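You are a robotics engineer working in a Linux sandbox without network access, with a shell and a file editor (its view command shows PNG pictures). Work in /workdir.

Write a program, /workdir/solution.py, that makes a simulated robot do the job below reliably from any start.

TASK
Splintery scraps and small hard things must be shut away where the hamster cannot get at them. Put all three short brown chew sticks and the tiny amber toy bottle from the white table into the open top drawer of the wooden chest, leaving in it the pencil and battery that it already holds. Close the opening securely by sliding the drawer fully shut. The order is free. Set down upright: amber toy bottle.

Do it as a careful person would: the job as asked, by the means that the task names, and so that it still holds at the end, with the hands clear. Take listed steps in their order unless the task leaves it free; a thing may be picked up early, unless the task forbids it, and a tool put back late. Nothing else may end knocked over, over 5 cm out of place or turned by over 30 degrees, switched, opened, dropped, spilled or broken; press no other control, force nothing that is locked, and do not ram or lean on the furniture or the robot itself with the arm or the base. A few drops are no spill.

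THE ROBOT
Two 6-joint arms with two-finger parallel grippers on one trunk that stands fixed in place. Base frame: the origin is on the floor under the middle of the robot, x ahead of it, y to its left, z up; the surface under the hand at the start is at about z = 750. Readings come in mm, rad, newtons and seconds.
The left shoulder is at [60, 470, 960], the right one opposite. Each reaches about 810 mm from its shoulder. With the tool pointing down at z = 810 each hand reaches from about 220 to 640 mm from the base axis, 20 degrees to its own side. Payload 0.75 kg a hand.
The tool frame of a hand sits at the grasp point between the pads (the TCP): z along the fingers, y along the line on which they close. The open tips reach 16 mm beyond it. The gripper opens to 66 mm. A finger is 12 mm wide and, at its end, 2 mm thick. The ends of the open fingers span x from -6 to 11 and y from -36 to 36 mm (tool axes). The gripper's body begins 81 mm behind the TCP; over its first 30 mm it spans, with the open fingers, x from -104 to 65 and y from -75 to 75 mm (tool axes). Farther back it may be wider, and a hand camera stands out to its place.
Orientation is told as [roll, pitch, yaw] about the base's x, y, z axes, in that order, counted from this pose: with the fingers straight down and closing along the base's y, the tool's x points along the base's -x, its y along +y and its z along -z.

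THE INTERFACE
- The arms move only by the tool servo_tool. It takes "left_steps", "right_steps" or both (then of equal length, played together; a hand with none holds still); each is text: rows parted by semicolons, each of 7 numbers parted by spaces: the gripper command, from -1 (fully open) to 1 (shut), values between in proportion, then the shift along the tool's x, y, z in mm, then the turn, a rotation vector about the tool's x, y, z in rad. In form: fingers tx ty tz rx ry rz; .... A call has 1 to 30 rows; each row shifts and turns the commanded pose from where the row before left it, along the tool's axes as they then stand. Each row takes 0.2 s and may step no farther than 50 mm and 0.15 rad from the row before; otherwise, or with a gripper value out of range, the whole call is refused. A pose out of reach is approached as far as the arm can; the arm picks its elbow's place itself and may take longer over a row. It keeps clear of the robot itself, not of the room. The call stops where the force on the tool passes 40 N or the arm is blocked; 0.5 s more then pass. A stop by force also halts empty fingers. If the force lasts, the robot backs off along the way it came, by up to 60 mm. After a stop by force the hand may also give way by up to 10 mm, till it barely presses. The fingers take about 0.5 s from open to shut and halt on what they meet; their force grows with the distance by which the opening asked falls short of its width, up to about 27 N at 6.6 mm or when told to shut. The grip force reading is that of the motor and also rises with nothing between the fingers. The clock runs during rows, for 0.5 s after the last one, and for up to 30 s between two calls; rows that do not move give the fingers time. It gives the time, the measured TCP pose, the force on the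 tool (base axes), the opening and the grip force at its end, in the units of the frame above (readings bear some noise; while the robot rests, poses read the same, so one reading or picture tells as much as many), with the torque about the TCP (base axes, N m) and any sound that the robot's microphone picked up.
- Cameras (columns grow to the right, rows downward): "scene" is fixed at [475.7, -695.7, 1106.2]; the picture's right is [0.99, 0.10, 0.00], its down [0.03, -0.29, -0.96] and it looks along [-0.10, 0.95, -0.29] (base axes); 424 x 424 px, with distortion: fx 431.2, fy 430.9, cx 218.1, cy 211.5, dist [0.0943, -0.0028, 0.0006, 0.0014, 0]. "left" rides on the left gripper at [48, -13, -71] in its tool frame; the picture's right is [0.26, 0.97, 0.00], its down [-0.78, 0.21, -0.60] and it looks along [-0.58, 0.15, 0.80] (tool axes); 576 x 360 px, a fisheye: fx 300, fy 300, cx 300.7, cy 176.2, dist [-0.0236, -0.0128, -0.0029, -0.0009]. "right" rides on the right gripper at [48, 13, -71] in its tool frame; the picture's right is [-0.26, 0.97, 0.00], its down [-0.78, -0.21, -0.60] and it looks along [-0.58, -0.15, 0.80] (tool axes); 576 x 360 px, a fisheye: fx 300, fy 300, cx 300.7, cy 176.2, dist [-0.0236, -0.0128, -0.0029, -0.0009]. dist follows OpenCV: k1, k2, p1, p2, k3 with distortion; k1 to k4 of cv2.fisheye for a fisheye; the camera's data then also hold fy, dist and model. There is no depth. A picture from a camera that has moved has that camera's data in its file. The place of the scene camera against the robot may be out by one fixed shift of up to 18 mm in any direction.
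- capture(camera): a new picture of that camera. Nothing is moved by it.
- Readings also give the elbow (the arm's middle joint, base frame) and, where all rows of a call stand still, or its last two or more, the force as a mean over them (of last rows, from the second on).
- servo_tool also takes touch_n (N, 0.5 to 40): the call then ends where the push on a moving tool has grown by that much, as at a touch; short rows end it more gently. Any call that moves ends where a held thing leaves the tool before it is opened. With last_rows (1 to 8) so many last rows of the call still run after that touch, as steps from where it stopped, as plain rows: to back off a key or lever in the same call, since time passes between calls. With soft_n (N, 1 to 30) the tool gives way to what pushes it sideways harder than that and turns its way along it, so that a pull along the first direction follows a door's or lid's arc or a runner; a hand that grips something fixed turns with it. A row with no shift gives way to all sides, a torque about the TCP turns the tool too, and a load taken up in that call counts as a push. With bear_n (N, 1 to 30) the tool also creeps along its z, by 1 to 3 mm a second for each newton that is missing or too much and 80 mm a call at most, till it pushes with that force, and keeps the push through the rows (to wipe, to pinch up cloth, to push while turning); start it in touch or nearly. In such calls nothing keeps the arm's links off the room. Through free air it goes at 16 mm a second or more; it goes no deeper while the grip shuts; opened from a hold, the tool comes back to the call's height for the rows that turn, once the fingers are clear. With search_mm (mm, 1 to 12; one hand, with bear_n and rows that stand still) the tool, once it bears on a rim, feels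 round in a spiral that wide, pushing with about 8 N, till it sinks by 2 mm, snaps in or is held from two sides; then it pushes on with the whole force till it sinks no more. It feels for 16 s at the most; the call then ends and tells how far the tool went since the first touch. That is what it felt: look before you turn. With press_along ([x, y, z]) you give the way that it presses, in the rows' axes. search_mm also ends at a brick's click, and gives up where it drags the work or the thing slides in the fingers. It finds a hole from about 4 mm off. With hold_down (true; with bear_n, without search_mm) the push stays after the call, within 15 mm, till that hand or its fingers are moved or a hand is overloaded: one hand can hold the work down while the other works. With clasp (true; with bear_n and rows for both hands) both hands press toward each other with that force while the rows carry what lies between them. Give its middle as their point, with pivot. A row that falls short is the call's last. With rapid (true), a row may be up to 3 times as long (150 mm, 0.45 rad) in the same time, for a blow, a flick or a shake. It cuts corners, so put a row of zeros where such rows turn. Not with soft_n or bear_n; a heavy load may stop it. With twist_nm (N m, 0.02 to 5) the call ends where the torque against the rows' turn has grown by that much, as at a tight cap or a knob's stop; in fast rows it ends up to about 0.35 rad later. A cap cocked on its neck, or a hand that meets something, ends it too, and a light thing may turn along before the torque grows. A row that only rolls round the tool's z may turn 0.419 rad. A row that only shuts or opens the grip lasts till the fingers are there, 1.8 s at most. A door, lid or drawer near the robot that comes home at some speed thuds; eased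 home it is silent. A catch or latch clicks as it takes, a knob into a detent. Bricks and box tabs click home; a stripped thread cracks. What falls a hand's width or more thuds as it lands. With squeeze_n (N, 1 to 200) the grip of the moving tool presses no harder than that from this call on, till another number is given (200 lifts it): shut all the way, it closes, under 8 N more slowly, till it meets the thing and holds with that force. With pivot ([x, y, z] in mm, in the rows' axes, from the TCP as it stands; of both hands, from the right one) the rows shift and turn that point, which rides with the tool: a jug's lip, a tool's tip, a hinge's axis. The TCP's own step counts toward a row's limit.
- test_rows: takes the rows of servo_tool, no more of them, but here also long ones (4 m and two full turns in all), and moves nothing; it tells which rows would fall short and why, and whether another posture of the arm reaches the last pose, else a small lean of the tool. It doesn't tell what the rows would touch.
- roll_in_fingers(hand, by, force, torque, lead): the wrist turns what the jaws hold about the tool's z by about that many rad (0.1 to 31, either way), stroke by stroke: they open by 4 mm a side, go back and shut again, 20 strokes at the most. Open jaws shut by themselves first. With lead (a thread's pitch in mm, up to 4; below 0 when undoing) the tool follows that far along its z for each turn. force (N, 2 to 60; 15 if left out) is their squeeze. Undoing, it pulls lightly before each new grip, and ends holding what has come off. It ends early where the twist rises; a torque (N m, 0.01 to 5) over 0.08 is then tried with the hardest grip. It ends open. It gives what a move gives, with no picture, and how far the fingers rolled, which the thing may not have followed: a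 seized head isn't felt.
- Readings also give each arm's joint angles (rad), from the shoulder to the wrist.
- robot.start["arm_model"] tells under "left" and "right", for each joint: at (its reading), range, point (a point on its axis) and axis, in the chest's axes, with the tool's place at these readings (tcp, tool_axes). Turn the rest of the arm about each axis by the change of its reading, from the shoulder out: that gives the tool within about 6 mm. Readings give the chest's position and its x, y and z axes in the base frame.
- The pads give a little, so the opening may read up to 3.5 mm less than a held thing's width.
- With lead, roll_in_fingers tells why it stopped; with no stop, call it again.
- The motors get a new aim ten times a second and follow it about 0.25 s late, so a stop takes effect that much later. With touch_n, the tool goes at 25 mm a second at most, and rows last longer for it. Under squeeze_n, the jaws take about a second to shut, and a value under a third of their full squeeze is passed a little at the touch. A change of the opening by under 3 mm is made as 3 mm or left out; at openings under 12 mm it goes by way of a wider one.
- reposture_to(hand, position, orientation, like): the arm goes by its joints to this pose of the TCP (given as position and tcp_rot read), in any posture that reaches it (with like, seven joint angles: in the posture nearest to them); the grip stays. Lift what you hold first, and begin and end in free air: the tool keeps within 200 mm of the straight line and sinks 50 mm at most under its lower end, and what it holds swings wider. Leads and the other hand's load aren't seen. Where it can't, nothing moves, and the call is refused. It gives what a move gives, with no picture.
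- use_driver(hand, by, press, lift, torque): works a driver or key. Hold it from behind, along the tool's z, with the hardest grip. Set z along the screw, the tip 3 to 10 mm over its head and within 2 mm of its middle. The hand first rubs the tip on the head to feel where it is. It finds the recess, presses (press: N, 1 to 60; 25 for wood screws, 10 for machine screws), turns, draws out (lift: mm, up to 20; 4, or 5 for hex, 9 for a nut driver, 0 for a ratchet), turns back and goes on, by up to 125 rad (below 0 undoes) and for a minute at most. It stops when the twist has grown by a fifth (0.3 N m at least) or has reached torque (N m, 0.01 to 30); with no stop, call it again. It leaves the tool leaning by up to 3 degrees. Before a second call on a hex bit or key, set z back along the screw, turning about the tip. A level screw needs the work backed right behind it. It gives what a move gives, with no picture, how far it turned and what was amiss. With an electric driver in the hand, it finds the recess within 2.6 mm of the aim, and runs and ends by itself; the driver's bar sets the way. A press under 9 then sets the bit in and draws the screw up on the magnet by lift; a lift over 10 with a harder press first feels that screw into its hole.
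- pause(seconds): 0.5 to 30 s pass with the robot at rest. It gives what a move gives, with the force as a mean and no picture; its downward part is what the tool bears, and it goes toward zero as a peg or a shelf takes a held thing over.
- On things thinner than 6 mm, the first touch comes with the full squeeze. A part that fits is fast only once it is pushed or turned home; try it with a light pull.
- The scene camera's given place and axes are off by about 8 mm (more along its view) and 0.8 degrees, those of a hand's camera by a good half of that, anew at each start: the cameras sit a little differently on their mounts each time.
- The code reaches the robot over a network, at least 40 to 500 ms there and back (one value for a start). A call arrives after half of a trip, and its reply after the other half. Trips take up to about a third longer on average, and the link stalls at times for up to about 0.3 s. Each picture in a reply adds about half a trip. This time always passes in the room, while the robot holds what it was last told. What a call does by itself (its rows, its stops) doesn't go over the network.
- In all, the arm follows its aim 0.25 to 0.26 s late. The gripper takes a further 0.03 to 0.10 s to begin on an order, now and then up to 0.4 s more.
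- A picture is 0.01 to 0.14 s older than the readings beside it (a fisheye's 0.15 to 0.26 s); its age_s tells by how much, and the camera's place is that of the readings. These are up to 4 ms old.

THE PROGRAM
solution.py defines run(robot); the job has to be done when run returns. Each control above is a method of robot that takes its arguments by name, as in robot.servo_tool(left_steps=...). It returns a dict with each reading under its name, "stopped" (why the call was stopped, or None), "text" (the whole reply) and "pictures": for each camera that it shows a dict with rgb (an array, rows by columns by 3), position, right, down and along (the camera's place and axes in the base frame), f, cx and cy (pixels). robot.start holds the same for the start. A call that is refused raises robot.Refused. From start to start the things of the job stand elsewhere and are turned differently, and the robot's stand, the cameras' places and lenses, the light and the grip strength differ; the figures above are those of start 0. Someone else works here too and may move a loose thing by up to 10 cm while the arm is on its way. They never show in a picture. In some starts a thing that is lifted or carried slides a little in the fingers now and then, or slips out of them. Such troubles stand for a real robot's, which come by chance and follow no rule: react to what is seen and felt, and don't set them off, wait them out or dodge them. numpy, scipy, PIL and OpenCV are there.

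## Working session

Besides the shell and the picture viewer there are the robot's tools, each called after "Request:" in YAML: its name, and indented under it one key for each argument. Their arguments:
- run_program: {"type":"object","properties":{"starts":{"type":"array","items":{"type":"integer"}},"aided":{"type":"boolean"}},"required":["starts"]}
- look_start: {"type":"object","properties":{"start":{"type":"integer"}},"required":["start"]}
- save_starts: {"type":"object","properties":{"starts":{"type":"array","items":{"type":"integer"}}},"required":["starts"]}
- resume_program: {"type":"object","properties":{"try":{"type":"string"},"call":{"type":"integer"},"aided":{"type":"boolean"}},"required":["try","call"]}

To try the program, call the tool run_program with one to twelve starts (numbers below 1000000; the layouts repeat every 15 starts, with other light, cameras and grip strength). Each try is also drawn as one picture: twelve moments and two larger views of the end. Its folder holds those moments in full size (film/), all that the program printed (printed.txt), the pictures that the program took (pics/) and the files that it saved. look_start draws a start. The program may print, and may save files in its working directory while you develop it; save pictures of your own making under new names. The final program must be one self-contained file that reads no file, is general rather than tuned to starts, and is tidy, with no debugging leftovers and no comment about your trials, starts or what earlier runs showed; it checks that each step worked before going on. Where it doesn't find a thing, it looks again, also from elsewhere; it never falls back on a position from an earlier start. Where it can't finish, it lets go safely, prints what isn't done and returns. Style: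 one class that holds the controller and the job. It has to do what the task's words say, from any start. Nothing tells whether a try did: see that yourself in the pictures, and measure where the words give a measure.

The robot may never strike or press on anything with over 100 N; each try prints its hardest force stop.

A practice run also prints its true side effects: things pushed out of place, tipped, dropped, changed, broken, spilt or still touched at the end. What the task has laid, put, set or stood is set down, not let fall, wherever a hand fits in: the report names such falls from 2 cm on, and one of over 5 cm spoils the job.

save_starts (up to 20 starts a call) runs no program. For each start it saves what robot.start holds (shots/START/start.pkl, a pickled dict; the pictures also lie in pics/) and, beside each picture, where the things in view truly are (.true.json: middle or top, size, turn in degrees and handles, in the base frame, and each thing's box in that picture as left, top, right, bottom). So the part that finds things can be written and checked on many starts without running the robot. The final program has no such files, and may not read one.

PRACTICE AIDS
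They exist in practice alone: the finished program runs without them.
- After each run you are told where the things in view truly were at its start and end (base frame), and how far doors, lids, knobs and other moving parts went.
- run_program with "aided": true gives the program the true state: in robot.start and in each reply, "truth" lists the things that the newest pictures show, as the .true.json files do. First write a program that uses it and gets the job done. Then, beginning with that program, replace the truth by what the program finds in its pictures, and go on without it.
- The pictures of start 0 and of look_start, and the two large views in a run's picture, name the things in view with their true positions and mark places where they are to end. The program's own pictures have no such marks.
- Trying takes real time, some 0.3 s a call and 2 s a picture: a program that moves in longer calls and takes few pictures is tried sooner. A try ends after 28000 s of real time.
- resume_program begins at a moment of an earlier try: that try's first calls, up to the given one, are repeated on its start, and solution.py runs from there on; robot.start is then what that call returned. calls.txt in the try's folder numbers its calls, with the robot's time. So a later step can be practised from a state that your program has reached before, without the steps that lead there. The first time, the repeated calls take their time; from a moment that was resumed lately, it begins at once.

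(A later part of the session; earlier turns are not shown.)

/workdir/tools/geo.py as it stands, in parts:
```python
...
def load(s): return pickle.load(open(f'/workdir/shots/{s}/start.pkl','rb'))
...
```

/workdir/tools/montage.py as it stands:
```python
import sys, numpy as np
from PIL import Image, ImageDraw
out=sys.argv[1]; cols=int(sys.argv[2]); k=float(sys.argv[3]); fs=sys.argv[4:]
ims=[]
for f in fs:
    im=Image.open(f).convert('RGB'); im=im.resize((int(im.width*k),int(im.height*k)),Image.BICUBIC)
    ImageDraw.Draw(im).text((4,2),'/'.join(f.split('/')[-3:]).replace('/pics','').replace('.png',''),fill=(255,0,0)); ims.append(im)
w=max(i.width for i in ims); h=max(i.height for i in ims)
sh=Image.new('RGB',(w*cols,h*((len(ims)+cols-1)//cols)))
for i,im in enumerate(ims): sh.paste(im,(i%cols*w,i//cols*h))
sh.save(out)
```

```bash
cd /workdir; cat src/b_arm.py; cat src/c_see.py
```

```text
class Job:
    """The controller of both arms and the job that they do."""

    def __init__(self, robot):
        self.robot = robot
        self.readings = robot.start
        self.arms = {hand: self.describe_arm(hand) for hand in HANDS}
        self.estimate = (np.zeros(24), np.diag(np.tile(ARM_SPREAD, 2) ** 2))
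        for hand in HANDS:
            self.view_of(hand, robot.start["pictures"][hand])
        self.things = []
        self.views = []
        self.drawer = None
        self.clear = {level: np.zeros(GRID.shape[:2], bool) for level in LEVELS}

    # Kinematics. Joints: heading, rise, elbow bend, forearm roll, wrist pitch, tool roll.

    def describe_arm(self, hand):
        start = self.robot.start
        model = start["arm_model"][hand]
        points = np.array([model["point"][1], model["point"][3], model["point"][5], model["tcp"]])
        position, axes = self.read_frame(hand)
        picture = start["pictures"][hand]
        return SimpleNamespace(
            shoulder=points[0] + start["chest position"],
            links=np.linalg.norm(np.diff(points, axis=0), axis=1),
            mount=((picture["position"] - position) @ axes, axes.T @ self.picture_axes(picture)),
            errors=np.arange(12) + 12 * HANDS.index(hand),
            command=(position, axes), ways=np.zeros(6), opening=WIDE, blacks=[], tips_seen=False)

    @staticmethod
    def picture_axes(picture):
        return np.array([picture["right"], picture["down"], picture["along"]]).T

    def read_frame(self, hand):
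        turn = Rotation.from_euler("xyz", self.readings[hand + "_tcp_rot"]).as_matrix()
        return np.array(self.readings[hand + "_position"]), turn @ DOWN

    def joints_for(self, hand, position, axes):
        arm = self.arms[hand]
        upper, fore, tool = arm.links
        x, y, z = np.moveaxis(position - tool * axes[..., 2] - arm.shoulder, -1, 0)
        bend = np.arccos(np.clip((x * x + y * y + z * z - upper ** 2 - fore ** 2) / (2 * upper * fore), -1, 1))
        heading = np.arctan2(y, x)
        rise = np.arctan2(z, np.hypot(x, y)) + np.arctan2(fore * np.sin(bend), upper + fore * np.cos(bend))
        wrist = transposed(about(2, heading) @ about(1, bend - rise)) @ axes @ FLANGE.T
        return np.stack([heading, rise, bend, np.arctan2(wrist[..., 1, 0], -wrist[..., 2, 0]),
                         np.arccos(np.clip(wrist[..., 0, 0], -1, 1)),
                         np.arctan2(wrist[..., 0, 1], wrist[..., 0, 2])], -1)

    def frame_at(self, hand, joints):
        arm = self.arms[hand]
        upper = about(2, joints[..., 0]) @ about(1, -joints[..., 1])
        fore = upper @ about(1, joints[..., 2])
        axes = fore @ about(0, joints[..., 3]) @ about(1, joints[..., 4]) @ about(0, joints[..., 5]) @ FLANGE
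        return arm.shoulder + np.stack([upper[..., 0], fore[..., 0], axes[..., 2]], -1) @ arm.links, axes

    def mount(self, hand, values):
        """The camera's frame in the tool frame."""
        arm = self.arms[hand]
        errors = values[arm.errors]
        return arm.mount[0] + errors[6:9], rotation(errors[9:]) @ arm.mount[1]

    def camera(self, view, values):
        """Where the camera of a view truly was, if the arms' errors are these values."""
        position, axes = self.frame_at(view.hand, view.joints + values[self.arms[view.hand].errors[:6]])
        shift, turn = self.mount(view.hand, values)
        return position + axes @ shift, axes @ turn

    # Seeing.

    def view_of(self, hand, picture):
        """A hand camera's picture, white-balanced and sorted into what each pixel shows."""
        arm = self.arms[hand]
        axes = self.picture_axes(picture) @ np.linalg.inv(arm.mount[1])
        view = SimpleNamespace(hand=hand, lens=picture,
                               joints=self.joints_for(hand, picture["position"] - axes @ arm.mount[0], axes))
        image = cv2.GaussianBlur(picture["rgb"].astype(np.float32), (0, 0), 0.7)
        low, high = image.min(2), image.max(2)
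        bright = np.percentile(low, 95)
        white = (low > 0.55 * bright) & (high < 250) & (low > 0.6 * high)
        if white.sum() > 500:
            cast = np.median(image[white], axis=0)
            image *= cast.mean() / cast
        red, green, view.blue = image.transpose(2, 0, 1)
        low, high = image.min(2), image.max(2)
        hue = (green - view.blue) / np.maximum(red - view.blue, 1)
        view.warmth = (red - view.blue) / (red + view.blue + 20)
        view.brown = (view.warmth > 0.2) & (hue > 0.3) & (hue < 0.72)
        view.plain = (high - low < 0.13 * (high + low + 20)) & (low > 0.17 * bright)
        view.hue, view.light = hue, high / bright
        # The fingers are what is black in picture after picture.
        arm.blacks = arm.blacks[-7:] + [(view.light < 0.4) & (view.warmth < 0.24)]
        view.fingers = cv2.morphologyEx((np.mean(arm.blacks, 0) > 0.7).astype(np.uint8), cv2.MORPH_OPEN, np.ones((3, 3)))
        view.open = cv2.dilate(view.fingers, np.ones((5, 5))) == 0
        return view

    def see_fingertips(self, view):
        """Finds how the camera sits on the hand from the corners of the open fingertips, once."""
        arm = self.arms[view.hand]

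        def expected(values):
            shift, turn = self.mount(view.hand, values)
            return project(view.lens, (TIP_CORNERS - shift) @ turn)

        count, parts, stats, _ = cv2.connectedComponentsWithStats(view.fingers)
        pixels = np.argwhere((parts > 0) & (stats[:, cv2.CC_STAT_AREA] > 5000)[parts])[:, ::-1]
        corners = []
        for inward, guess in zip((0.6, -0.6), expected(self.estimate[0])):
            near = pixels[np.linalg.norm(pixels - guess, axis=1) < 70]
            if not len(near):
                return
            u, v = near[np.argmax(near @ [inward, -1])]
            if np.linalg.norm([u, v] - guess) > 60 or (view.light[v - 10:v + 11, u - 10:u + 11] > 0.45).mean() < 0.6:
                return
            corners.append([u, v])
        estimate, surprise = updated(self.estimate, lambda values: (expected(values) - corners).ravel(), arm.errors, 1.5)
        if surprise < 30:
            self.estimate, arm.tips_seen = estimate, True

    def laid_out(self, view, height, *images):
        """Images as they lie on the map at a height; the first result tells where the view reaches."""
        points = np.dstack([GRID, np.full(GRID.shape[:2], height)])
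        pixels = pixels_of(view, points)
        seen = sampled(view.open, pixels) > 0.99
        seen &= np.linalg.norm(GRID - view.position[:2], axis=2) < 1.6 * (view.position[2] - height)
        return [seen] + [sampled(image, pixels) for image in images]

    def outline(self, view, corners):
        """Weights that mix a convex body's corners into points along its outline, and the outward normals."""
        pixels = pixels_of(view, corners)
        rays = corners - view.position
        flat = rays / (rays @ rays.mean(0))[:, None] @ np.linalg.svd(rays.mean(0)[None])[2][1:].T
        ring = cv2.convexHull((1e5 * flat).astype(np.float32), returnPoints=False)[:, 0]
        ring = np.r_[ring, ring[0]]
        way = np.r_[0, np.cumsum(np.linalg.norm(np.diff(pixels[ring], axis=0), axis=1))]
        step, part = np.divmod(np.interp((np.arange(56) + 0.5) / 56 * way[-1], way, np.arange(len(ring))), 1)
        first, second = (np.eye(len(corners))[ring[step.astype(int) + k]] for k in (0, 1))
        mix = first + part[:, None] * (second - first)
        on_edge = pixels_of(view, mix @ corners)
        normals = (pixels_of(view, (mix + 0.01 * (second - first)) @ corners) - on_edge) @ [[0, 1], [-1, 0]]
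        normals *= np.sign(np.sum(normals * (on_edge - on_edge.mean(0)), axis=1))[:, None]
        return mix, normals / (np.linalg.norm(normals, axis=1, keepdims=True) + 1e-12)

    def edges(self, view, pixels, normals, reach):
        """How far along the normals the picture turns from brown to plain, and where it does so at all."""
        steps = np.arange(-np.ceil(reach) - 3, np.ceil(reach) + 3.1, 0.5)
        line = pixels[:, None] + steps[:, None] * normals[:, None]
        blue, warmth, light, free = (sampled(image, line) for image in (view.blue, view.warmth, view.light, view.open))
        rise = (blue[:, 8:-4] - blue[:, 4:-8]) / (blue[:, 8:-4] + blue[:, 4:-8] + 120)
        inside = np.maximum(warmth, 0.5 - 1.5 * light)
        score = rise * np.clip((inside[:, 2:-10] - warmth[:, 12:] - 0.05) / 0.15, 0, 1) * (free[:, 12:] > 0.99)
        best = score.argmax(1)
        near = score ** 2 * (np.abs(np.arange(score.shape[1]) - best[:, None]) <= 2) + 1e-12
        return near @ steps[6:-6] / near.sum(1), score.max(1) > 0.04

    def fit_shape(self, view, shape, level, guess):
        """Fits a shape's outline to the picture, beginning at guess (x, y, yaw)."""
        corners, keys = SHAPES[shape].corners, SHAPES[shape].keys
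        ray = placed(keys.mean(0), guess, LEVELS[level]) - view.position
        scale = view.lens["f"] / np.linalg.norm(ray)

        def body(points, values):
            return placed(points, values, LEVELS[level]) + values[3] * ray

        values = np.r_[guess, 0, 0]
        spread = np.diag([20, 20, 0.5, 0.12, 0.7]) ** 2
        for reach in (7, 5, 3, 2, 2):
            mix, normals = self.outline(view, body(corners, values))
            pixels = pixels_of(view, body(mix @ corners, values))
            offsets, found = self.edges(view, pixels, normals, max(reach * scale, 2.5))
            tolerance = max(1.0, 0.8 * scale)
            trust = found / np.hypot(1, (offsets - values[4]) / (tolerance * max(reach - 1, 1)))

            def misfit(trial):
                moved = pixels_of(view, body(mix @ corners, trial)) - pixels
                return trust * (np.sum(moved * normals, axis=1) + trial[4] - offsets)

            good = found & (np.abs(offsets - values[4]) < tolerance)
            values = updated((np.r_[values[:3], 0, 0], spread), misfit, range(5), 0.8)[0][0]
        along = (mix @ corners)[:, 0]
        ends = min(found[along < along.min() + 3].mean(), found[along > along.max() - 3].mean())
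        inner = pixels_of(view, body(0.5 * (corners + keys.mean(0)), values))[None]
        hue, warmth = (np.median(sampled(image, inner)) for image in (view.hue, view.warmth))
        centre = body(keys.mean(0), values) - view.position
        sound = (good.mean() > 0.65 and ends > 0.55 and abs(values[3]) < 0.27 and abs(values[4]) < 2
                 and SHAPES[shape].hue[0] < hue < SHAPES[shape].hue[1] and warmth > SHAPES[shape].warmth)
        error = np.where(found, np.minimum(np.abs(offsets - values[4]) / tolerance, 1.5), 1.5)
        return SimpleNamespace(
            shape=shape, kind=SHAPES[shape].kind, level=level, sound=sound,
            pose=np.r_[(view.position + centre * ray[2] / centre[2])[:2], values[2]],
            pixels=pixels_of(view, body(keys, values)), noise=0.5 + 0.3 * scale,
            flaw=error.mean() + 4 * values[3] ** 2)

    def level_maps(self, view, level):
        """Which cells of a level a view shows, which of them brown and which plain."""
        height = LEVELS[level] + 6
        seen, brown, plain = self.laid_out(view, height, view.brown, view.plain)
        if self.drawer is None:
            seen &= level == "table"
        else:
            # A line of sight has to go in through the drawer's opening, or to pass the drawer by.
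            for passing in (height, PANEL_TOP):
                part = (view.position[2] - passing) / (view.position[2] - height)
                x, y = np.moveaxis(relative(view.position[:2] + part * (GRID - view.position[:2]), self.drawer.pose), -1, 0)
                if level == "drawer":
                    seen &= (x > INSIDE_FRONT) & (x < self.drawer.travel - CHEST_OVERHANG) & (abs(y) < INSIDE_HALF_WIDTH)
                else:
                    seen &= (x < -10) | (abs(y) > PANEL_HALF_WIDTH)
        return seen, brown * seen, plain * seen

    def sightings(self, view, level):
        """The sticks and bottles that a view shows on a level."""
        seen, brown, plain = self.level_maps(view, level)
        if seen.sum() < 500:
            return []

        def peaks(core, surround, yaws, least):
            scores = np.array([mean_along(brown, core, yaw) + mean_along(plain, surround, yaw) - 1 for yaw in yaws])
            best = cv2.GaussianBlur(scores.max(0), (0, 0), 1)
            cells = np.argwhere((best > least) & (best == cv2.dilate(best, np.ones((15, 15)))))
            return [np.r_[GRID[i, j], yaws[scores[:, i, j].argmax()]] for i, j in cells]

        found = []

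        def taken(pose):
            return any(abs(relative(pose, other.pose)[1]) < 9
                       and abs(relative(pose, other.pose)[0]) < SHAPES[other.shape].corners[:, 0].max() + 4
                       for other in found)

        def keep_best(trials):
            fits = [fit for fit in (self.fit_shape(view, shape, level, pose) for shape, pose in trials) if fit.sound]
            if fits:
                best = min(fits, key=lambda fit: fit.flaw + 0.12 * (fit.shape == "fallen bottle"))
                if not taken(best.pose):
                    found.append(best)

        for pose in peaks([[-28, -2, 28, -2], [-28, 2, 28, 2]], outline_of([[-47, -15], [47, -15], [47, 15], [-47, 15]]),
                          np.arange(18) * np.pi / 18, 0.45):
            keep_best([("stick", pose)])
        amber = self.laid_out(view, LEVELS[level] + 6, (view.warmth > 0.33) & (view.hue > 0.46))[1] * brown
        for pose in peaks(outline_of(prism([(3, 0)], 6)[:, :2]), outline_of(prism([(22, 0)], 12)[:, :2]), [0.0], 0.5):
            i, j = cell_of(pose)
            blob = np.argwhere(amber[max(i - 11, 0):i + 12, max(j - 11, 0):j + 12] > 0.5) * CELL
            if len(blob) < 12 or taken(pose):
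                continue
            way = np.linalg.eigh(np.cov(blob.T))[1][:, 1]
            middle = GRID[max(i - 11, 0), max(j - 11, 0)] + blob.mean(0)
            keep_best([("bottle", pose)] + [("fallen bottle", np.r_[middle, np.arctan2(way[1], way[0]) + turn])
                                            for turn in (0, np.pi)])
        return found

    # Keeping track. The estimate holds both arms' errors, then x, y and yaw of each thing.

    def keep_things(self, keep):
        slots = np.r_[np.arange(24), [24 + 3 * k + i for k, kept in enumerate(keep) if kept for i in range(3)]].astype(int)
        self.estimate = (self.estimate[0][slots], self.estimate[1][np.ix_(slots, slots)])
        self.things = list(itertools.compress(self.things, keep))
        for thing, pose in zip(self.things, self.estimate[0][24:].reshape(-1, 3)):
            thing.pose = pose

    def forget(self, thing):
        self.keep_things([other is not thing for other in self.things])

    def recognise(self, view, found):
        """Takes each sighting as a known thing, a new one or a mistake, whichever fits best with the others."""
        errors, known = self.arms[view.hand].errors, len(self.things)
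        values = np.concatenate([self.estimate[0]] + [sighting.pose for sighting in found])
        spread = np.r_[np.zeros(24), np.tile([0.3, 0.3, 0.005], known), np.tile([60, 60, 0.5], len(found))]
        spread[errors] = ARM_DRIFT
        covariance = np.pad(self.estimate[1], (0, 3 * len(found))) + np.diag(spread ** 2)
        self.things += found

        def matched(estimate, sighting, k):
            slots = np.arange(3) + 24 + 3 * k
            keys = SHAPES[sighting.shape].keys
            if sighting.shape == "stick" and np.cos(estimate[0][slots[2]] - sighting.pose[2]) < 0:
                keys = keys[::-1]

            def misfit(trial):
                position, axes = self.camera(view, trial)
                points = placed(keys, trial[slots], LEVELS[sighting.level])
                return (project(view.lens, (points - position) @ axes) - sighting.pixels).ravel()

            return updated(estimate, misfit, np.r_[errors, slots], sighting.noise)

        stories = [(0.0, (values, covariance), [])]
        for new, sighting in enumerate(found, known):
            alike = [k for k, thing in enumerate(self.things[:known])
                     if (thing.shape, thing.level) == (sighting.shape, sighting.level)
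                     and np.linalg.norm((thing.pose - sighting.pose)[:2]) < 110]
            longer = []
            for cost, estimate, used in stories:
                longer.append((cost + 45, estimate, used))
                for k in set(alike + [new]) - set(used):
                    better, surprise = matched(estimate, sighting, k)
                    longer.append((cost + surprise + 22 * (k == new), better, used + [k]))
            stories = sorted(longer, key=lambda story: story[0])[:3]
        _, self.estimate, used = stories[0]
        view.things = [self.things[k] for k in used]
        self.keep_things([k < known or k in used for k in range(len(self.things))])

    def map_view(self, view):
        """Enters the free places that a view shows, and tells which things are no longer where they were."""
        view.position, view.axes = self.camera(view, self.estimate[0])
        gone = []
        for level, clear in self.clear.items():
            seen, brown, plain = self.level_maps(view, level)
            clear[seen] = plain[seen] > 0.5
            for thing in self.things:
                if thing.level == level and not any(thing is other for other in view.things):
                    body = cell_of(placed(0.7 * SHAPES[thing.shape].corners, thing.pose))
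                    empty = seen[cell_of(thing.pose)] and plain[body].mean() > 0.45
                    if empty or any(other.kind == thing.kind and np.linalg.norm((other.pose - thing.pose)[:2]) < 25
                                    and other.level == level for other in view.things):
                        gone.append(thing)
        return gone

    def look(self, hand):
        """Takes a picture from where the hand is and brings what is known up to date."""
        view = self.view_of(hand, self.robot.capture(camera=hand)["pictures"][hand])
        if not self.arms[hand].tips_seen:
            self.see_fingertips(view)
        view.position, view.axes = self.camera(view, self.estimate[0])
        self.recognise(view, [sighting for level in LEVELS for sighting in self.sightings(view, level)])
        for thing in self.map_view(view):
            self.forget(thing)
        self.views = self.views[-11:] + [view]
        return view

    def locate_drawer(self, views):
        """Finds the drawer by the edges at which its white inside ends: front panel, side walls and chest top."""
        slope = []
        for view in views:
            view.position, view.axes = self.camera(view, self.estimate[0])
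            white = np.log(view.blue + 25) - 3 * view.warmth
            layers = {}
            for height in (RIM_TOP, PANEL_TOP, CHEST_TOP - 18):
                seen, layer = self.laid_out(view, height, white)
                rise = np.dstack(np.gradient(cv2.GaussianBlur(layer, (0, 0), 0.8)))
                rise /= np.linalg.norm(rise, axis=2, keepdims=True) + 0.06
                layers[height] = rise * cv2.erode(seen.astype(np.uint8), np.ones((5, 5)))[..., None]
            slope.append(layers)

        def edge(height, yaw, inward, line, blur):
            way = (about(2, yaw)[:2, :2] @ inward).astype(np.float32)
            layer = np.mean([layers[height] @ way for layers in slope], 0)
            layer = cv2.GaussianBlur(cv2.dilate(layer, np.ones((blur, blur))), (0, 0), 0.8)
            return mean_along(layer, [line], yaw)

        def fit(yaw, blur):
            side = INSIDE_HALF_WIDTH + WALL
            edges = [edge(PANEL_TOP, yaw, [1, 0], [PANEL_THICKNESS, -side, PANEL_THICKNESS, side], blur),
                     edge(RIM_TOP, yaw, [0, -1], [INSIDE_FRONT, side, 220, side], blur),
                     edge(RIM_TOP, yaw, [0, 1], [INSIDE_FRONT, -side, 220, -side], blur)]
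            score = np.prod([np.maximum(one, 0) + 0.1 for one in edges], 0) ** (1 / 3) - 0.1
            cell = np.unravel_index(score.argmax(), score.shape)
            return score[cell], np.r_[GRID[cell], yaw]

        score, pose = max((fit(yaw, 3) for yaw in np.radians(np.arange(-20, 21, 2))), key=lambda pair: pair[0])
        pose = max((fit(pose[2] + turn, 1) for turn in np.radians(np.arange(-2, 2.1, 0.5))), key=lambda pair: pair[0])[1]
        depths = np.arange(200.0, 380.0)
        chest = edge(CHEST_TOP - 18, pose[2], [-1, 0], [0, -120, 0, 120], 1)
        chest = chest[cell_of(placed(np.outer(depths, [1, 0, 0]), pose))]
        return SimpleNamespace(pose=pose, travel=depths[chest.argmax()] + CHEST_OVERHANG, score=score, chest=chest.max())
```

```bash
cd /workdir; cat tools/core0.py; cat solution.py | head -150; cat tools/replay.py tools/t7.py
```

```text
import pickle
from types import SimpleNamespace
import numpy as np
from scipy.spatial.transform import Rotation
np.set_printoptions(precision=1,suppress=True,linewidth=200)
def say(*a):
    with open('say.txt','a') as f: print(*a,file=f)
HANDS=('left','right')
DOWN=np.diag([-1.,1.,-1.])
FLANGE=np.array([[0,0,1.],[0,1,0],[-1,0,0]])
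FRICTION_LEAD=np.array([[-3,-14,-12,-4,-8,-7],[3,22,7,4,8,7]])/1000
def rotation(v): return Rotation.from_rotvec(v).as_matrix()
def about(axis,a): return rotation(np.multiply.outer(a,np.eye(3)[axis]))
def axes_of(pose):
    pose=np.asarray(pose,float)
    return rotation(np.stack([pose[...,5],-pose[...,4],0*pose[...,3]],-1))@about(2,pose[...,3])@DOWN
def pose_of(p,axes):
    z=axes[...,2]; lean=z[...,:2]/np.sinc(np.arccos(np.clip(-z[...,2:],-1,1))/np.pi)
    pose=np.concatenate([p,0*p[...,:1],lean],-1)
    rest=np.swapaxes(axes_of(pose),-1,-2)@axes
    pose[...,3]=np.arctan2(rest[...,0,1],rest[...,0,0])
    return pose
class Job:
    def __init__(self,robot):
        self.robot=robot; self.state=robot.start; self.arms={}; self.log=[('start',robot.start,None)]
        for hand in HANDS:
            m=robot.start['arm_model'][hand]; pts=np.array([m['point'][1],m['point'][3],m['point'][5],m['tcp']])
            self.arms[hand]=SimpleNamespace(shoulder=pts[0]+robot.start['chest position'],links=np.linalg.norm(np.diff(pts,axis=0),axis=1),
                offsets=np.zeros(6),lead=FRICTION_LEAD.copy(),grip=-1.,command=self.reading(hand))
    def reading(self,hand):
        return pose_of(np.array(self.state[hand+'_position']),Rotation.from_euler('xyz',self.state[hand+'_tcp_rot']).as_matrix()@DOWN)
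    def joints(self,hand,pose):
        arm=self.arms[hand]; a,b,c=arm.links; axes=axes_of(pose)
        x,y,z=(pose[...,:3]-c*axes[...,2]-arm.shoulder).T
        d=np.sqrt(x*x+y*y+z*z); bend=np.arccos(np.clip((d*d-a*a-b*b)/(2*a*b),-1,1))
        heading=np.arctan2(y,x); rise=np.arctan2(z,np.hypot(x,y))+np.arctan2(b*np.sin(bend),a+b*np.cos(bend))
        fore=about(2,heading)@about(1,bend-rise)
        m=np.swapaxes(fore,-1,-2)@axes@FLANGE.T
        return np.stack([heading,rise,bend,np.arctan2(m[...,1,0],-m[...,2,0]),np.arccos(np.clip(m[...,0,0],-1,1)),np.arctan2(m[...,0,1],m[...,0,2])],-1)
    def tool(self,hand,q):
        arm=self.arms[hand]; a,b,c=arm.links
        upper=about(2,q[...,0])@about(1,-q[...,1]); fore=upper@about(1,q[...,2])
        axes=fore@about(0,q[...,3])@about(1,q[...,4])@about(0,q[...,5])@FLANGE
        return arm.shoulder+a*upper[...,0]+b*fore[...,0]+c*axes[...,2],axes
    def pose(self,hand): return pose_of(*self.tool(hand,self.joints(hand,self.reading(hand))+self.arms[hand].offsets))
    def move(self,hand,goal,speed=150,rest=1,**options):
        arm=self.arms[hand]; goal=np.array(goal,float); here=self.pose(hand)
        span=max(np.linalg.norm((goal-here)[:3]),200*np.linalg.norm((goal-here)[3:]),1e-6)
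        before,q=self.joints(hand,np.array([goal+(here-goal)*min(1,10/span),goal]))-arm.offsets
        old=self.joints(hand,self.reading(hand)); way=(q>before).astype(int); k=np.arange(6)
        lead=np.where(abs(q-old)<.0015,self.joints(hand,arm.command)-q,arm.lead[way,k])
        command=pose_of(*self.tool(hand,q+lead))
        d=command-arm.command; n=int(np.ceil(max(np.linalg.norm(d[:3]),220*np.linalg.norm(d[3:]),1e-3)/(.2*speed)))
        path=arm.command+np.linspace(0,1,n+1)[:,None]*d; axes=axes_of(path); back=np.swapaxes(axes[:-1],1,2)
        rows=np.c_[np.full(n,arm.grip),np.einsum('nij,nj->ni',back,np.diff(path[:,:3],axis=0)),Rotation.from_matrix(back@axes[1:]).as_rotvec()]
        rows=np.vstack([rows]+[[arm.grip,0,0,0,0,0,0]]*rest)
        arm.command=command
        for i in range(0,len(rows),30):
            self.state=self.robot.servo_tool(**{hand+'_steps':';'.join(' '.join('%.5f'%v for v in r) for r in rows[i:i+30])},**options)
            if self.state['stopped']:
                say('STOP',self.state['stopped']); arm.command=self.reading(hand); break
        new=self.joints(hand,self.reading(hand))
        if not self.state['stopped']:
            m=(new-old)*(2*way-1)>.004; seen=q+lead-new
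            m&=abs(seen-FRICTION_LEAD[way,k])<.015
            arm.lead[way[m],k[m]]+=.6*(seen-arm.lead[way,k])[m]
        e=self.pose(hand)-goal
        say(hand,self.state['time'],goal[:3],np.degrees(goal[3:]),'err',e[:3],np.degrees(e[3:]),'jerr',(1000*(new-q)).round(),'F',self.state[hand+'_ft_force'],[v for k_,v in self.state.items() if 'short' in k_ or 'sound' in k_])
        self.log.append(('go',{k_:v for k_,v in self.state.items() if k_ not in('text',)},(hand,goal,command)))
    def grip(self,hand,opening,**o):
        a=self.arms[hand]; a.grip=1-opening/33
        self.state=self.robot.servo_tool(**{hand+'_steps':'%.3f 0 0 0 0 0 0'%a.grip},**o)
    def cap(self,c):
        r=self.robot.capture(camera=c); self.log.append(('cap',r,(c,self.state))); return r
    def ok(self,hand,pose):
        q=self.joints(hand,pose); return (q[...,2]>.28)&(q[...,4]>.25)&(q[...,4]<2.05)&(abs(q[...,5])<2.6)
    def view(self,hand,target,rng,dyaw):
        arm=self.arms[hand]; d=np.array(target[:2])-arm.shoulder[:2]; psi=np.arctan2(d[1],d[0])
        for t in np.radians(np.arange(0,50,3)):
            pose=np.array([0,0,0,psi+np.radians(dyaw),t*np.cos(psi),t*np.sin(psi)])
            pose[:3]=target-axes_of(pose)@(np.array([48,0,-71])+rng*np.array([-.37,0,.93]))
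            pose[2]=max(pose[2],target[2]+90)
            if self.ok(hand,pose): return pose
        return pose
import pickle
from types import SimpleNamespace
import numpy as np
from scipy.spatial.transform import Rotation
np.set_printoptions(precision=1,suppress=True,linewidth=200)
def say(*a):
    with open('say.txt','a') as f: print(*a,file=f)
HANDS=('left','right')
DOWN=np.diag([-1.,1.,-1.])
FLANGE=np.array([[0,0,1.],[0,1,0],[-1,0,0]])
FRICTION_LEAD=np.array([[-3,-14,-12,-4,-8,-7],[3,22,7,4,8,7]])/1000
def rotation(v): return Rotation.from_rotvec(v).as_matrix()
def about(axis,a): return rotation(np.multiply.outer(a,np.eye(3)[axis]))
def axes_of(pose):
    pose=np.asarray(pose,float)
    return rotation(np.stack([pose[...,5],-pose[...,4],0*pose[...,3]],-1))@about(2,pose[...,3])@DOWN
def pose_of(p,axes):
    z=axes[...,2]; lean=z[...,:2]/np.sinc(np.arccos(np.clip(-z[...,2:],-1,1))/np.pi)
    pose=np.concatenate([p,0*p[...,:1],lean],-1)
    rest=np.swapaxes(axes_of(pose),-1,-2)@axes
    pose[...,3]=np.arctan2(rest[...,0,1],rest[...,0,0])
    return pose
class Job:
    def __init__(self,robot):
        self.robot=robot; self.state=robot.start; self.arms={}; self.log=[('start',robot.start,None)]
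        for hand in HANDS:
            m=robot.start['arm_model'][hand]; pts=np.array([m['point'][1],m['point'][3],m['point'][5],m['tcp']])
            self.arms[hand]=SimpleNamespace(shoulder=pts[0]+robot.start['chest position'],links=np.linalg.norm(np.diff(pts,axis=0),axis=1),
                offsets=np.zeros(6),lead=FRICTION_LEAD.copy(),grip=-1.,command=self.reading(hand))
    def reading(self,hand):
        return pose_of(np.array(self.state[hand+'_position']),Rotation.from_euler('xyz',self.state[hand+'_tcp_rot']).as_matrix()@DOWN)
    def joints(self,hand,pose):
        arm=self.arms[hand]; a,b,c=arm.links; axes=axes_of(pose)
        x,y,z=(pose[...,:3]-c*axes[...,2]-arm.shoulder).T
        d=np.sqrt(x*x+y*y+z*z); bend=np.arccos(np.clip((d*d-a*a-b*b)/(2*a*b),-1,1))
        heading=np.arctan2(y,x); rise=np.arctan2(z,np.hypot(x,y))+np.arctan2(b*np.sin(bend),a+b*np.cos(bend))
        fore=about(2,heading)@about(1,bend-rise)
        m=np.swapaxes(fore,-1,-2)@axes@FLANGE.T
        return np.stack([heading,rise,bend,np.arctan2(m[...,1,0],-m[...,2,0]),np.arccos(np.clip(m[...,0,0],-1,1)),np.arctan2(m[...,0,1],m[...,0,2])],-1)
    def tool(self,hand,q):
        arm=self.arms[hand]; a,b,c=arm.links
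        upper=about(2,q[...,0])@about(1,-q[...,1]); fore=upper@about(1,q[...,2])
        axes=fore@about(0,q[...,3])@about(1,q[...,4])@about(0,q[...,5])@FLANGE
        return arm.shoulder+a*upper[...,0]+b*fore[...,0]+c*axes[...,2],axes
    def pose(self,hand): return pose_of(*self.tool(hand,self.joints(hand,self.reading(hand))+self.arms[hand].offsets))
    def move(self,hand,goal,speed=150,rest=1,**options):
        arm=self.arms[hand]; goal=np.array(goal,float); here=self.pose(hand)
        span=max(np.linalg.norm((goal-here)[:3]),200*np.linalg.norm((goal-here)[3:]),1e-6)
        before,q=self.joints(hand,np.array([goal+(here-goal)*min(1,10/span),goal]))-arm.offsets
        old=self.joints(hand,self.reading(hand)); way=(q>before).astype(int); k=np.arange(6)
        lead=np.where(abs(q-old)<.0015,self.joints(hand,arm.command)-q,arm.lead[way,k])
        command=pose_of(*self.tool(hand,q+lead))
        d=command-arm.command; n=int(np.ceil(max(np.linalg.norm(d[:3]),220*np.linalg.norm(d[3:]),1e-3)/(.2*speed)))
        path=arm.command+np.linspace(0,1,n+1)[:,None]*d; axes=axes_of(path); back=np.swapaxes(axes[:-1],1,2)
        rows=np.c_[np.full(n,arm.grip),np.einsum('nij,nj->ni',back,np.diff(path[:,:3],axis=0)),Rotation.from_matrix(back@axes[1:]).as_rotvec()]
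        rows=np.vstack([rows]+[[arm.grip,0,0,0,0,0,0]]*rest)
        arm.command=command
        for i in range(0,len(rows),30):
            self.state=self.robot.servo_tool(**{hand+'_steps':';'.join(' '.join('%.5f'%v for v in r) for r in rows[i:i+30])},**options)
            if self.state['stopped']:
                say('STOP',self.state['stopped']); arm.command=self.reading(hand); break
        new=self.joints(hand,self.reading(hand))
        if not self.state['stopped']:
            m=(new-old)*(2*way-1)>.004; seen=q+lead-new
            m&=abs(seen-FRICTION_LEAD[way,k])<.015
            arm.lead[way[m],k[m]]+=.6*(seen-arm.lead[way,k])[m]
        e=self.pose(hand)-goal
        say(hand,self.state['time'],goal[:3],np.degrees(goal[3:]),'err',e[:3],np.degrees(e[3:]),'jerr',(1000*(new-q)).round(),'F',self.state[hand+'_ft_force'],[v for k_,v in self.state.items() if 'short' in k_ or 'sound' in k_])
        self.log.append(('go',{k_:v for k_,v in self.state.items() if k_ not in('text',)},(hand,goal,command)))
    def grip(self,hand,opening,**o):
        a=self.arms[hand]; a.grip=1-opening/33
        self.state=self.robot.servo_tool(**{hand+'_steps':'%.3f 0 0 0 0 0 0'%a.grip},**o)
    def cap(self,c):
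        r=self.robot.capture(camera=c); self.log.append(('cap',r,(c,self.state))); return r
    def ok(self,hand,pose):
        q=self.joints(hand,pose); return (q[...,2]>.28)&(q[...,4]>.25)&(q[...,4]<2.05)&(abs(q[...,5])<2.6)
    def view(self,hand,target,rng,dyaw):
        arm=self.arms[hand]; d=np.array(target[:2])-arm.shoulder[:2]; psi=np.arctan2(d[1],d[0])
        for t in np.radians(np.arange(0,50,3)):
            pose=np.array([0,0,0,psi+np.radians(dyaw),t*np.cos(psi),t*np.sin(psi)])
            pose[:3]=target-axes_of(pose)@(np.array([48,0,-71])+rng*np.array([-.37,0,.93]))
            pose[2]=max(pose[2],target[2]+90)
            if self.ok(hand,pose): return pose
        return pose
def run(robot):
    j=Job(robot); h='left'; arm=j.arms[h]; arm.grip=1.
    def P(x,t,y=407,z=835):
        t=np.radians(t); psi=np.arctan2(y-470,x-60)
        pose=np.array([0,0,0,0,t*np.cos(psi),t*np.sin(psi)]); pose[:3]=[x,y,z]-16*axes_of(pose)[:,2]; return pose
    def go(command,speed=40):
        d=command-arm.command; n=int(np.ceil(max(np.linalg.norm(d[:3]),220*np.linalg.norm(d[3:]),1e-3)/(.2*speed)))
        path=arm.command+np.linspace(0,1,n+1)[:,None]*d; axes=axes_of(path); back=np.swapaxes(axes[:-1],1,2)
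        rows=np.c_[np.full(n,arm.grip),np.einsum('nij,nj->ni',back,np.diff(path[:,:3],axis=0)),Rotation.from_matrix(back@axes[1:]).as_rotvec()]
        arm.command=command
        j.state=robot.servo_tool(left_steps=';'.join(' '.join('%.5f'%v for v in r) for r in rows))
        q=j.joints(h,j.reading(h))
        say(command[:3],j.reading(h)[:3],'defl',(1000*(j.joints(h,command)-q)).round(),j.state[h+'_ft_force'],[t['now'] for t in j.state['truth'] if t['name'].endswith('drawer')][:1],j.state[h+'_joint angles'],j.state[h+'_wrist_torque'],bool(j.state['stopped']))
        if j.state['stopped']: arm.command=j.reading(h)
    x0=690
    go(P(x0,41)); go(P(x0,22)); b=j.joints(h,P(x0,22))[2]; say(b)
    for t in range(25,56,3):
        xs=np.arange(600,800,.25); x=xs[np.argmin([abs(j.joints(h,P(x,t))[2]-b) for x in xs])]
        go(P(x,t))
        if j.state['stopped']: break
    robot.capture(camera='left')
    go(P(700,35))
import sys,types,pickle,glob,time,json; sys.path.insert(0,'/workdir/tools')
import numpy as np, cv2
np.set_printoptions(precision=1,suppress=True,linewidth=200)
def build(*parts):
    m=types.ModuleType('sol'); src=''.join(open(f).read() for p in parts for f in sorted(glob.glob(f'/workdir/src/{p}_*.py')))
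    open('/tmp/sol_built.py','w').write(src); exec(compile(src,'/tmp/sol_built.py','exec'),m.__dict__); return m
def caps(run):
    L=pickle.load(open(f'/workdir/runs/{run}/log.pkl','rb'))
    return L[0][1],[(e[0],r['pictures'][e[0]],r.get('truth'),e[1]) for k,r,e in L if k=='cap' and e[0]!='scene']
from replay import *
S=build('a','b','c')
for run in sys.argv[1:]:
    st,C=caps(run); rb=types.SimpleNamespace(start=st); j=S.Job(rb); T0={tuple(t['centre']):t for T in [st['truth']]+[c[2] for c in C] for t in T if t['name'] in('chew stick','amber toy bottle')}
    D=np.array([t for t in st['truth'] if t['name'].endswith('inside')][0]['top'][:2])-[208,0]
    C=[c for c in C if c[3][c[0]+'_opening']>60]; order=list(range(len(C)))
    if run.startswith('008'): order=[4,5,6,3,0,1,2]+order[7:-1]
    o=[]; t0=time.time(); V={}
    for n in order:
        h,p,T,last=C[n]; rb.capture=lambda camera:{'pictures':{h:p}}
        old=list(j.things); v=V[n]=j.look(h)
        o.append('%s%d:%s/%d'%(h[0],n,''.join(t.shape[0].upper() if not any(t is u for u in old) else t.shape[0] for t in v.things),len(j.things)))
        if n==2 and run.startswith('008'):
            d=j.locate_drawer([V[0],V[1]]); print('  drawer',d.pose[:2]-D,np.degrees(d.pose[2]).round(1),d.travel,'%.2f %.2f'%(d.score,d.chest))
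    print(run,'%.1fs'%((time.time()-t0)/len(order)),*o)
    print('   ',*[str(min(((t.pose[:2]-c[:2]) for c in T0),key=np.linalg.norm)) for t in j.things])
```

View /workdir/start0/pics/000_scene.png

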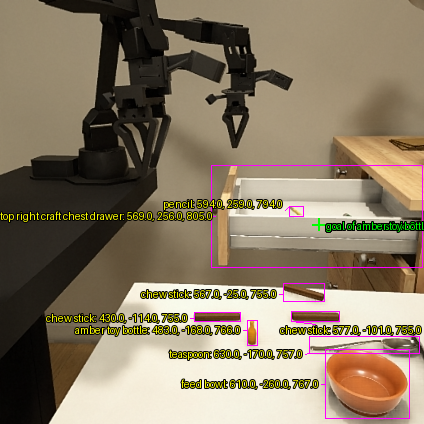

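```bash
cd /workdir; ls shots | head -3; ls shots/0; python3 - <<'E'
import json,glob,numpy as np,pickle
for s in range(15):
    T={}
    for f in glob.glob(f'shots/{s}/*.true.json')+glob.glob(f'shots/{s}/pics/*.true.json'):
        d=json.load(open(f)); d=d if isinstance(d,list) else d.get('things',d)
        for t in d:
            T[(t['name'],tuple(t.get('centre',t.get('top',[0]))))]=t
    o=[]
    for (n,c),t in sorted(T.items()):
        if n in('chew stick','amber toy bottle','pencil','teaspoon') or 'battery' in n or 'inside' in n or 'goal' in n: o.append('%s(%d,%d,%s)'%(n.split()[-1][:4],c[0],c[1],t.get('yaw','')))
    st=pickle.load(open(f'shots/{s}/start.pkl','rb'))
    print(s,*o,np.round(st['left_position']),np.round(st['right_position']))
print(json.dumps([t for (n,c),t in T.items() if 'drawer' in n or 'goal' in n]))
E
```

```text
0
1
10
pics
start.pkl
0 batt(695,244,-70.0) bott(483,-168,-9.0) stic(430,-114,6.0) stic(567,-25,152.0) stic(577,-101,4.0) penc(594,259,-73.0) teas(630,-170,5.0) insi(623,256,-90.0) [440. 245. 978.] [ 336. -110.  994.]
1 batt(645,144,-70.0) bott(516,-147,-144.0) stic(343,-178,148.0) stic(360,-130,0.0) stic(518,-209,-143.0) penc(544,159,-73.0) teas(580,-270,5.0) insi(573,156,-90.0) [ 329.  131. 1016.] [ 370. -196. 1029.]
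2 batt(645,244,-70.0) bott(378,-111,-147.0) stic(334,-120,-123.0) stic(507,-82,130.0) stic(624,-64,129.0) penc(544,259,-73.0) teas(580,-170,5.0) insi(573,256,-90.0) [ 316.  161. 1070.] [ 279.  -78. 1055.]
3 batt(645,244,-70.0) bott(478,-9,-114.0) stic(300,-10,-179.0) stic(401,-133,-146.0) stic(577,-93,-134.0) penc(544,259,-73.0) teas(580,-170,5.0) insi(573,256,-90.0) [ 371.  192. 1023.] [ 280.  -75. 1055.]
4 batt(645,244,-70.0) bott(523,-87,46.0) stic(346,-29,163.0) stic(362,-126,148.0) stic(451,-95,-115.0) penc(544,259,-73.0) teas(580,-170,5.0) insi(573,256,-90.0) [ 368.  260. 1034.] [ 343.  -87. 1025.]
5 batt(545,44,-70.0) bott(336,-389,80.0) stic(266,-300,78.0) stic(377,-275,-121.0) stic(595,-282,175.0) penc(444,59,-73.0) teas(480,-370,5.0) insi(473,56,-90.0) [ 353.   31. 1005.] [ 356. -364. 1022.]
6 batt(645,194,-70.0) bott(476,-227,1.0) stic(281,-181,177.0) stic(456,-157,161.0) stic(550,-113,-68.0) penc(544,209,-73.0) teas(580,-220,5.0) insi(573,206,-90.0) [387. 158. 976.] [ 371. -192.  974.]
7 batt(645,244,-70.0) bott(321,-55,84.0) stic(444,-116,-168.0) stic(492,-70,-170.0) stic(600,-68,-44.0) penc(544,259,-73.0) teas(580,-170,5.0) insi(573,256,-90.0) [ 358.  216. 1067.] [ 338. -108.  985.]
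8 batt(595,94,-70.0) bott(439,-309,80.0) stic(342,-301,-58.0) stic(446,-236,-91.0) stic(621,-196,-44.0) penc(494,109,-73.0) teas(530,-320,5.0) insi(523,106,-90.0) [341.  97. 973.] [ 365. -320. 1019.]
9 bott(442,35,-116.0) stic(306,131,8.0) stic(479,114,3.0) stic(536,162,-21.0) penc(594,509,-73.0) teas(630,80,5.0) insi(623,506,-90.0) [ 322.  383. 1035.] [289.  13. 943.]
10 batt(645,244,-70.0) bott(276,-73,-67.0) stic(318,-167,-85.0) stic(499,-37,47.0) stic(507,-117,162.0) penc(544,259,-73.0) teas(580,-170,5.0) insi(573,256,-90.0) [389. 228. 996.] [ 347.  -71. 1024.]
11 batt(645,244,-70.0) bott(350,-111,-11.0) stic(345,-58,-55.0) stic(489,-93,-83.0) stic(555,-98,132.0) penc(544,259,-73.0) teas(580,-170,5.0) insi(573,256,-90.0) [370. 194. 991.] [ 345.  -79. 1021.]
12 batt(645,144,-70.0) bott(303,-122,-55.0) stic(259,-174,-59.0) stic(465,-216,-64.0) stic(600,-116,-4.0) penc(544,159,-73.0) teas(580,-270,5.0) insi(573,156,-90.0) [ 323.  146. 1047.] [ 372. -190.  968.]
13 batt(645,144,-70.0) bott(425,-251,-88.0) stic(334,-178,-111.0) stic(481,-198,112.0) stic(603,-182,-137.0) penc(544,159,-73.0) teas(580,-270,5.0) insi(573,156,-90.0) [ 343.   89. 1025.] [ 324. -142. 1043.]
14 batt(645,244,-70.0) bott(406,-148,-106.0) stic(381,-22,144.0) stic(517,-26,7.0) stic(572,-95,9.0) penc(544,259,-73.0) teas(580,-170,5.0) insi(573,256,-90.0) [ 414.  290. 1033.] [ 285.  -56. 1031.]
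[{"name": "top right craft chest drawer inside", "top": [573.0, 256.0, 790.0], "size": [299.0, 354.0], "yaw": -90.0}, {"name": "top right craft chest drawer", "centre": [519.0, 256.0, 805.0], "handles": [[342.0, 256.0, 816.0]], "moves": "slides", "axis": [-1.0, 0.0, 0.0], "now": 340.0, "shut_open": [0.0, 343.0], "box": [43, -33, 502, 257]}]
```

```bash
cd /workdir; ls runs/008_start0/pics | head -30; python3 - <<'E'
import pickle,numpy as np
st=pickle.load(open('shots/0/start.pkl','rb'))
print(st['arm_model']['left']['range']); print(st['arm_model']['left']['axis'])
L=pickle.load(open('runs/008_start0/log.pkl','rb'))
print([k for k in L[1][1]]); print([ (e[0],list(r.keys())) for k,r,e in L if k=='cap'][0])
for k,r,e in L:
    if k=='cap': print(e[0],np.round(e[1][e[0]+'_position']) if e[0]!='scene' else '',end='; ')
E
python3 tools/montage.py view/m1.png 2 1 $(ls runs/008_start0/pics/*left.png | sed -n 2,3p) $(ls runs/008_start9/pics/*left.png | sed -n 2,3p)
```

```text
000_left.json
000_left.png
000_right.json
000_right.png
000_scene.json
000_scene.png
003_left.json
003_left.png
006_left.json
006_left.png
009_left.json
009_left.png
011_left.json
011_left.png
015_right.json
015_right.png
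018_right.json
018_right.png
020_right.json
020_right.png
021_scene.json
021_scene.png
024_right.json
024_right.png
027_right.json
027_right.png
029_right.json
029_right.png
034_right.json
034_right.png
[[-3.05433, 3.05433], [-1.81514, 1.22173], [0.0, 0.0], [0.03491, 3.10669], [-3.05433, 3.05433], [-1.8326, 2.19911], [-3.05433, 3.05433]]
[[0.0, 0.0, -1.0], [0.5097, 0.8604, 0.0], [0.0, 0.0, 0.0], [0.5097, 0.8604, 0.0], [-0.8482, 0.5025, 0.1675], [0.5097, 0.8604, 0.0002], [0.0117, -0.0071, 0.9999]]
['stopped', 'time', 'left_position', 'left_tcp_rot', 'left_ft_force', 'left_wrist_torque', 'left_opening', 'left_grip_force', 'left_joint angles', 'left_elbow', 'right_position', 'right_tcp_rot', 'right_ft_force', 'right_wrist_torque', 'right_opening', 'right_grip_force', 'right_joint angles', 'right_elbow', "right joints allow a turn about the tool's z of", 'chest position', 'chest axes', 'truth', 'pictures']
('left', ['stopped', 'text', 'taken', 'truth', 'pictures'])
left [ 494.  286. 1027.]; left [495. 236. 967.]; left [521. 309. 935.]; left [433.   2. 968.]; right [ 502. -176.  994.]; right [ 459. -106.  945.]; right [ 486. -125.  901.]; scene ; right [ 484. -168.  879.]; right [ 482. -166.  817.]; right [ 482. -167.  791.]; right [ 430. -113.  876.]; right [ 430. -114.  815.]; right [ 430. -114.  792.]; right [ 576. -102.  874.]; right [ 577. -100.  827.]; right [ 574. -102.  788.]; left [368. 355. 832.]; left [716. 357. 823.]; scene ; left [664. 359. 946.]; 
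```

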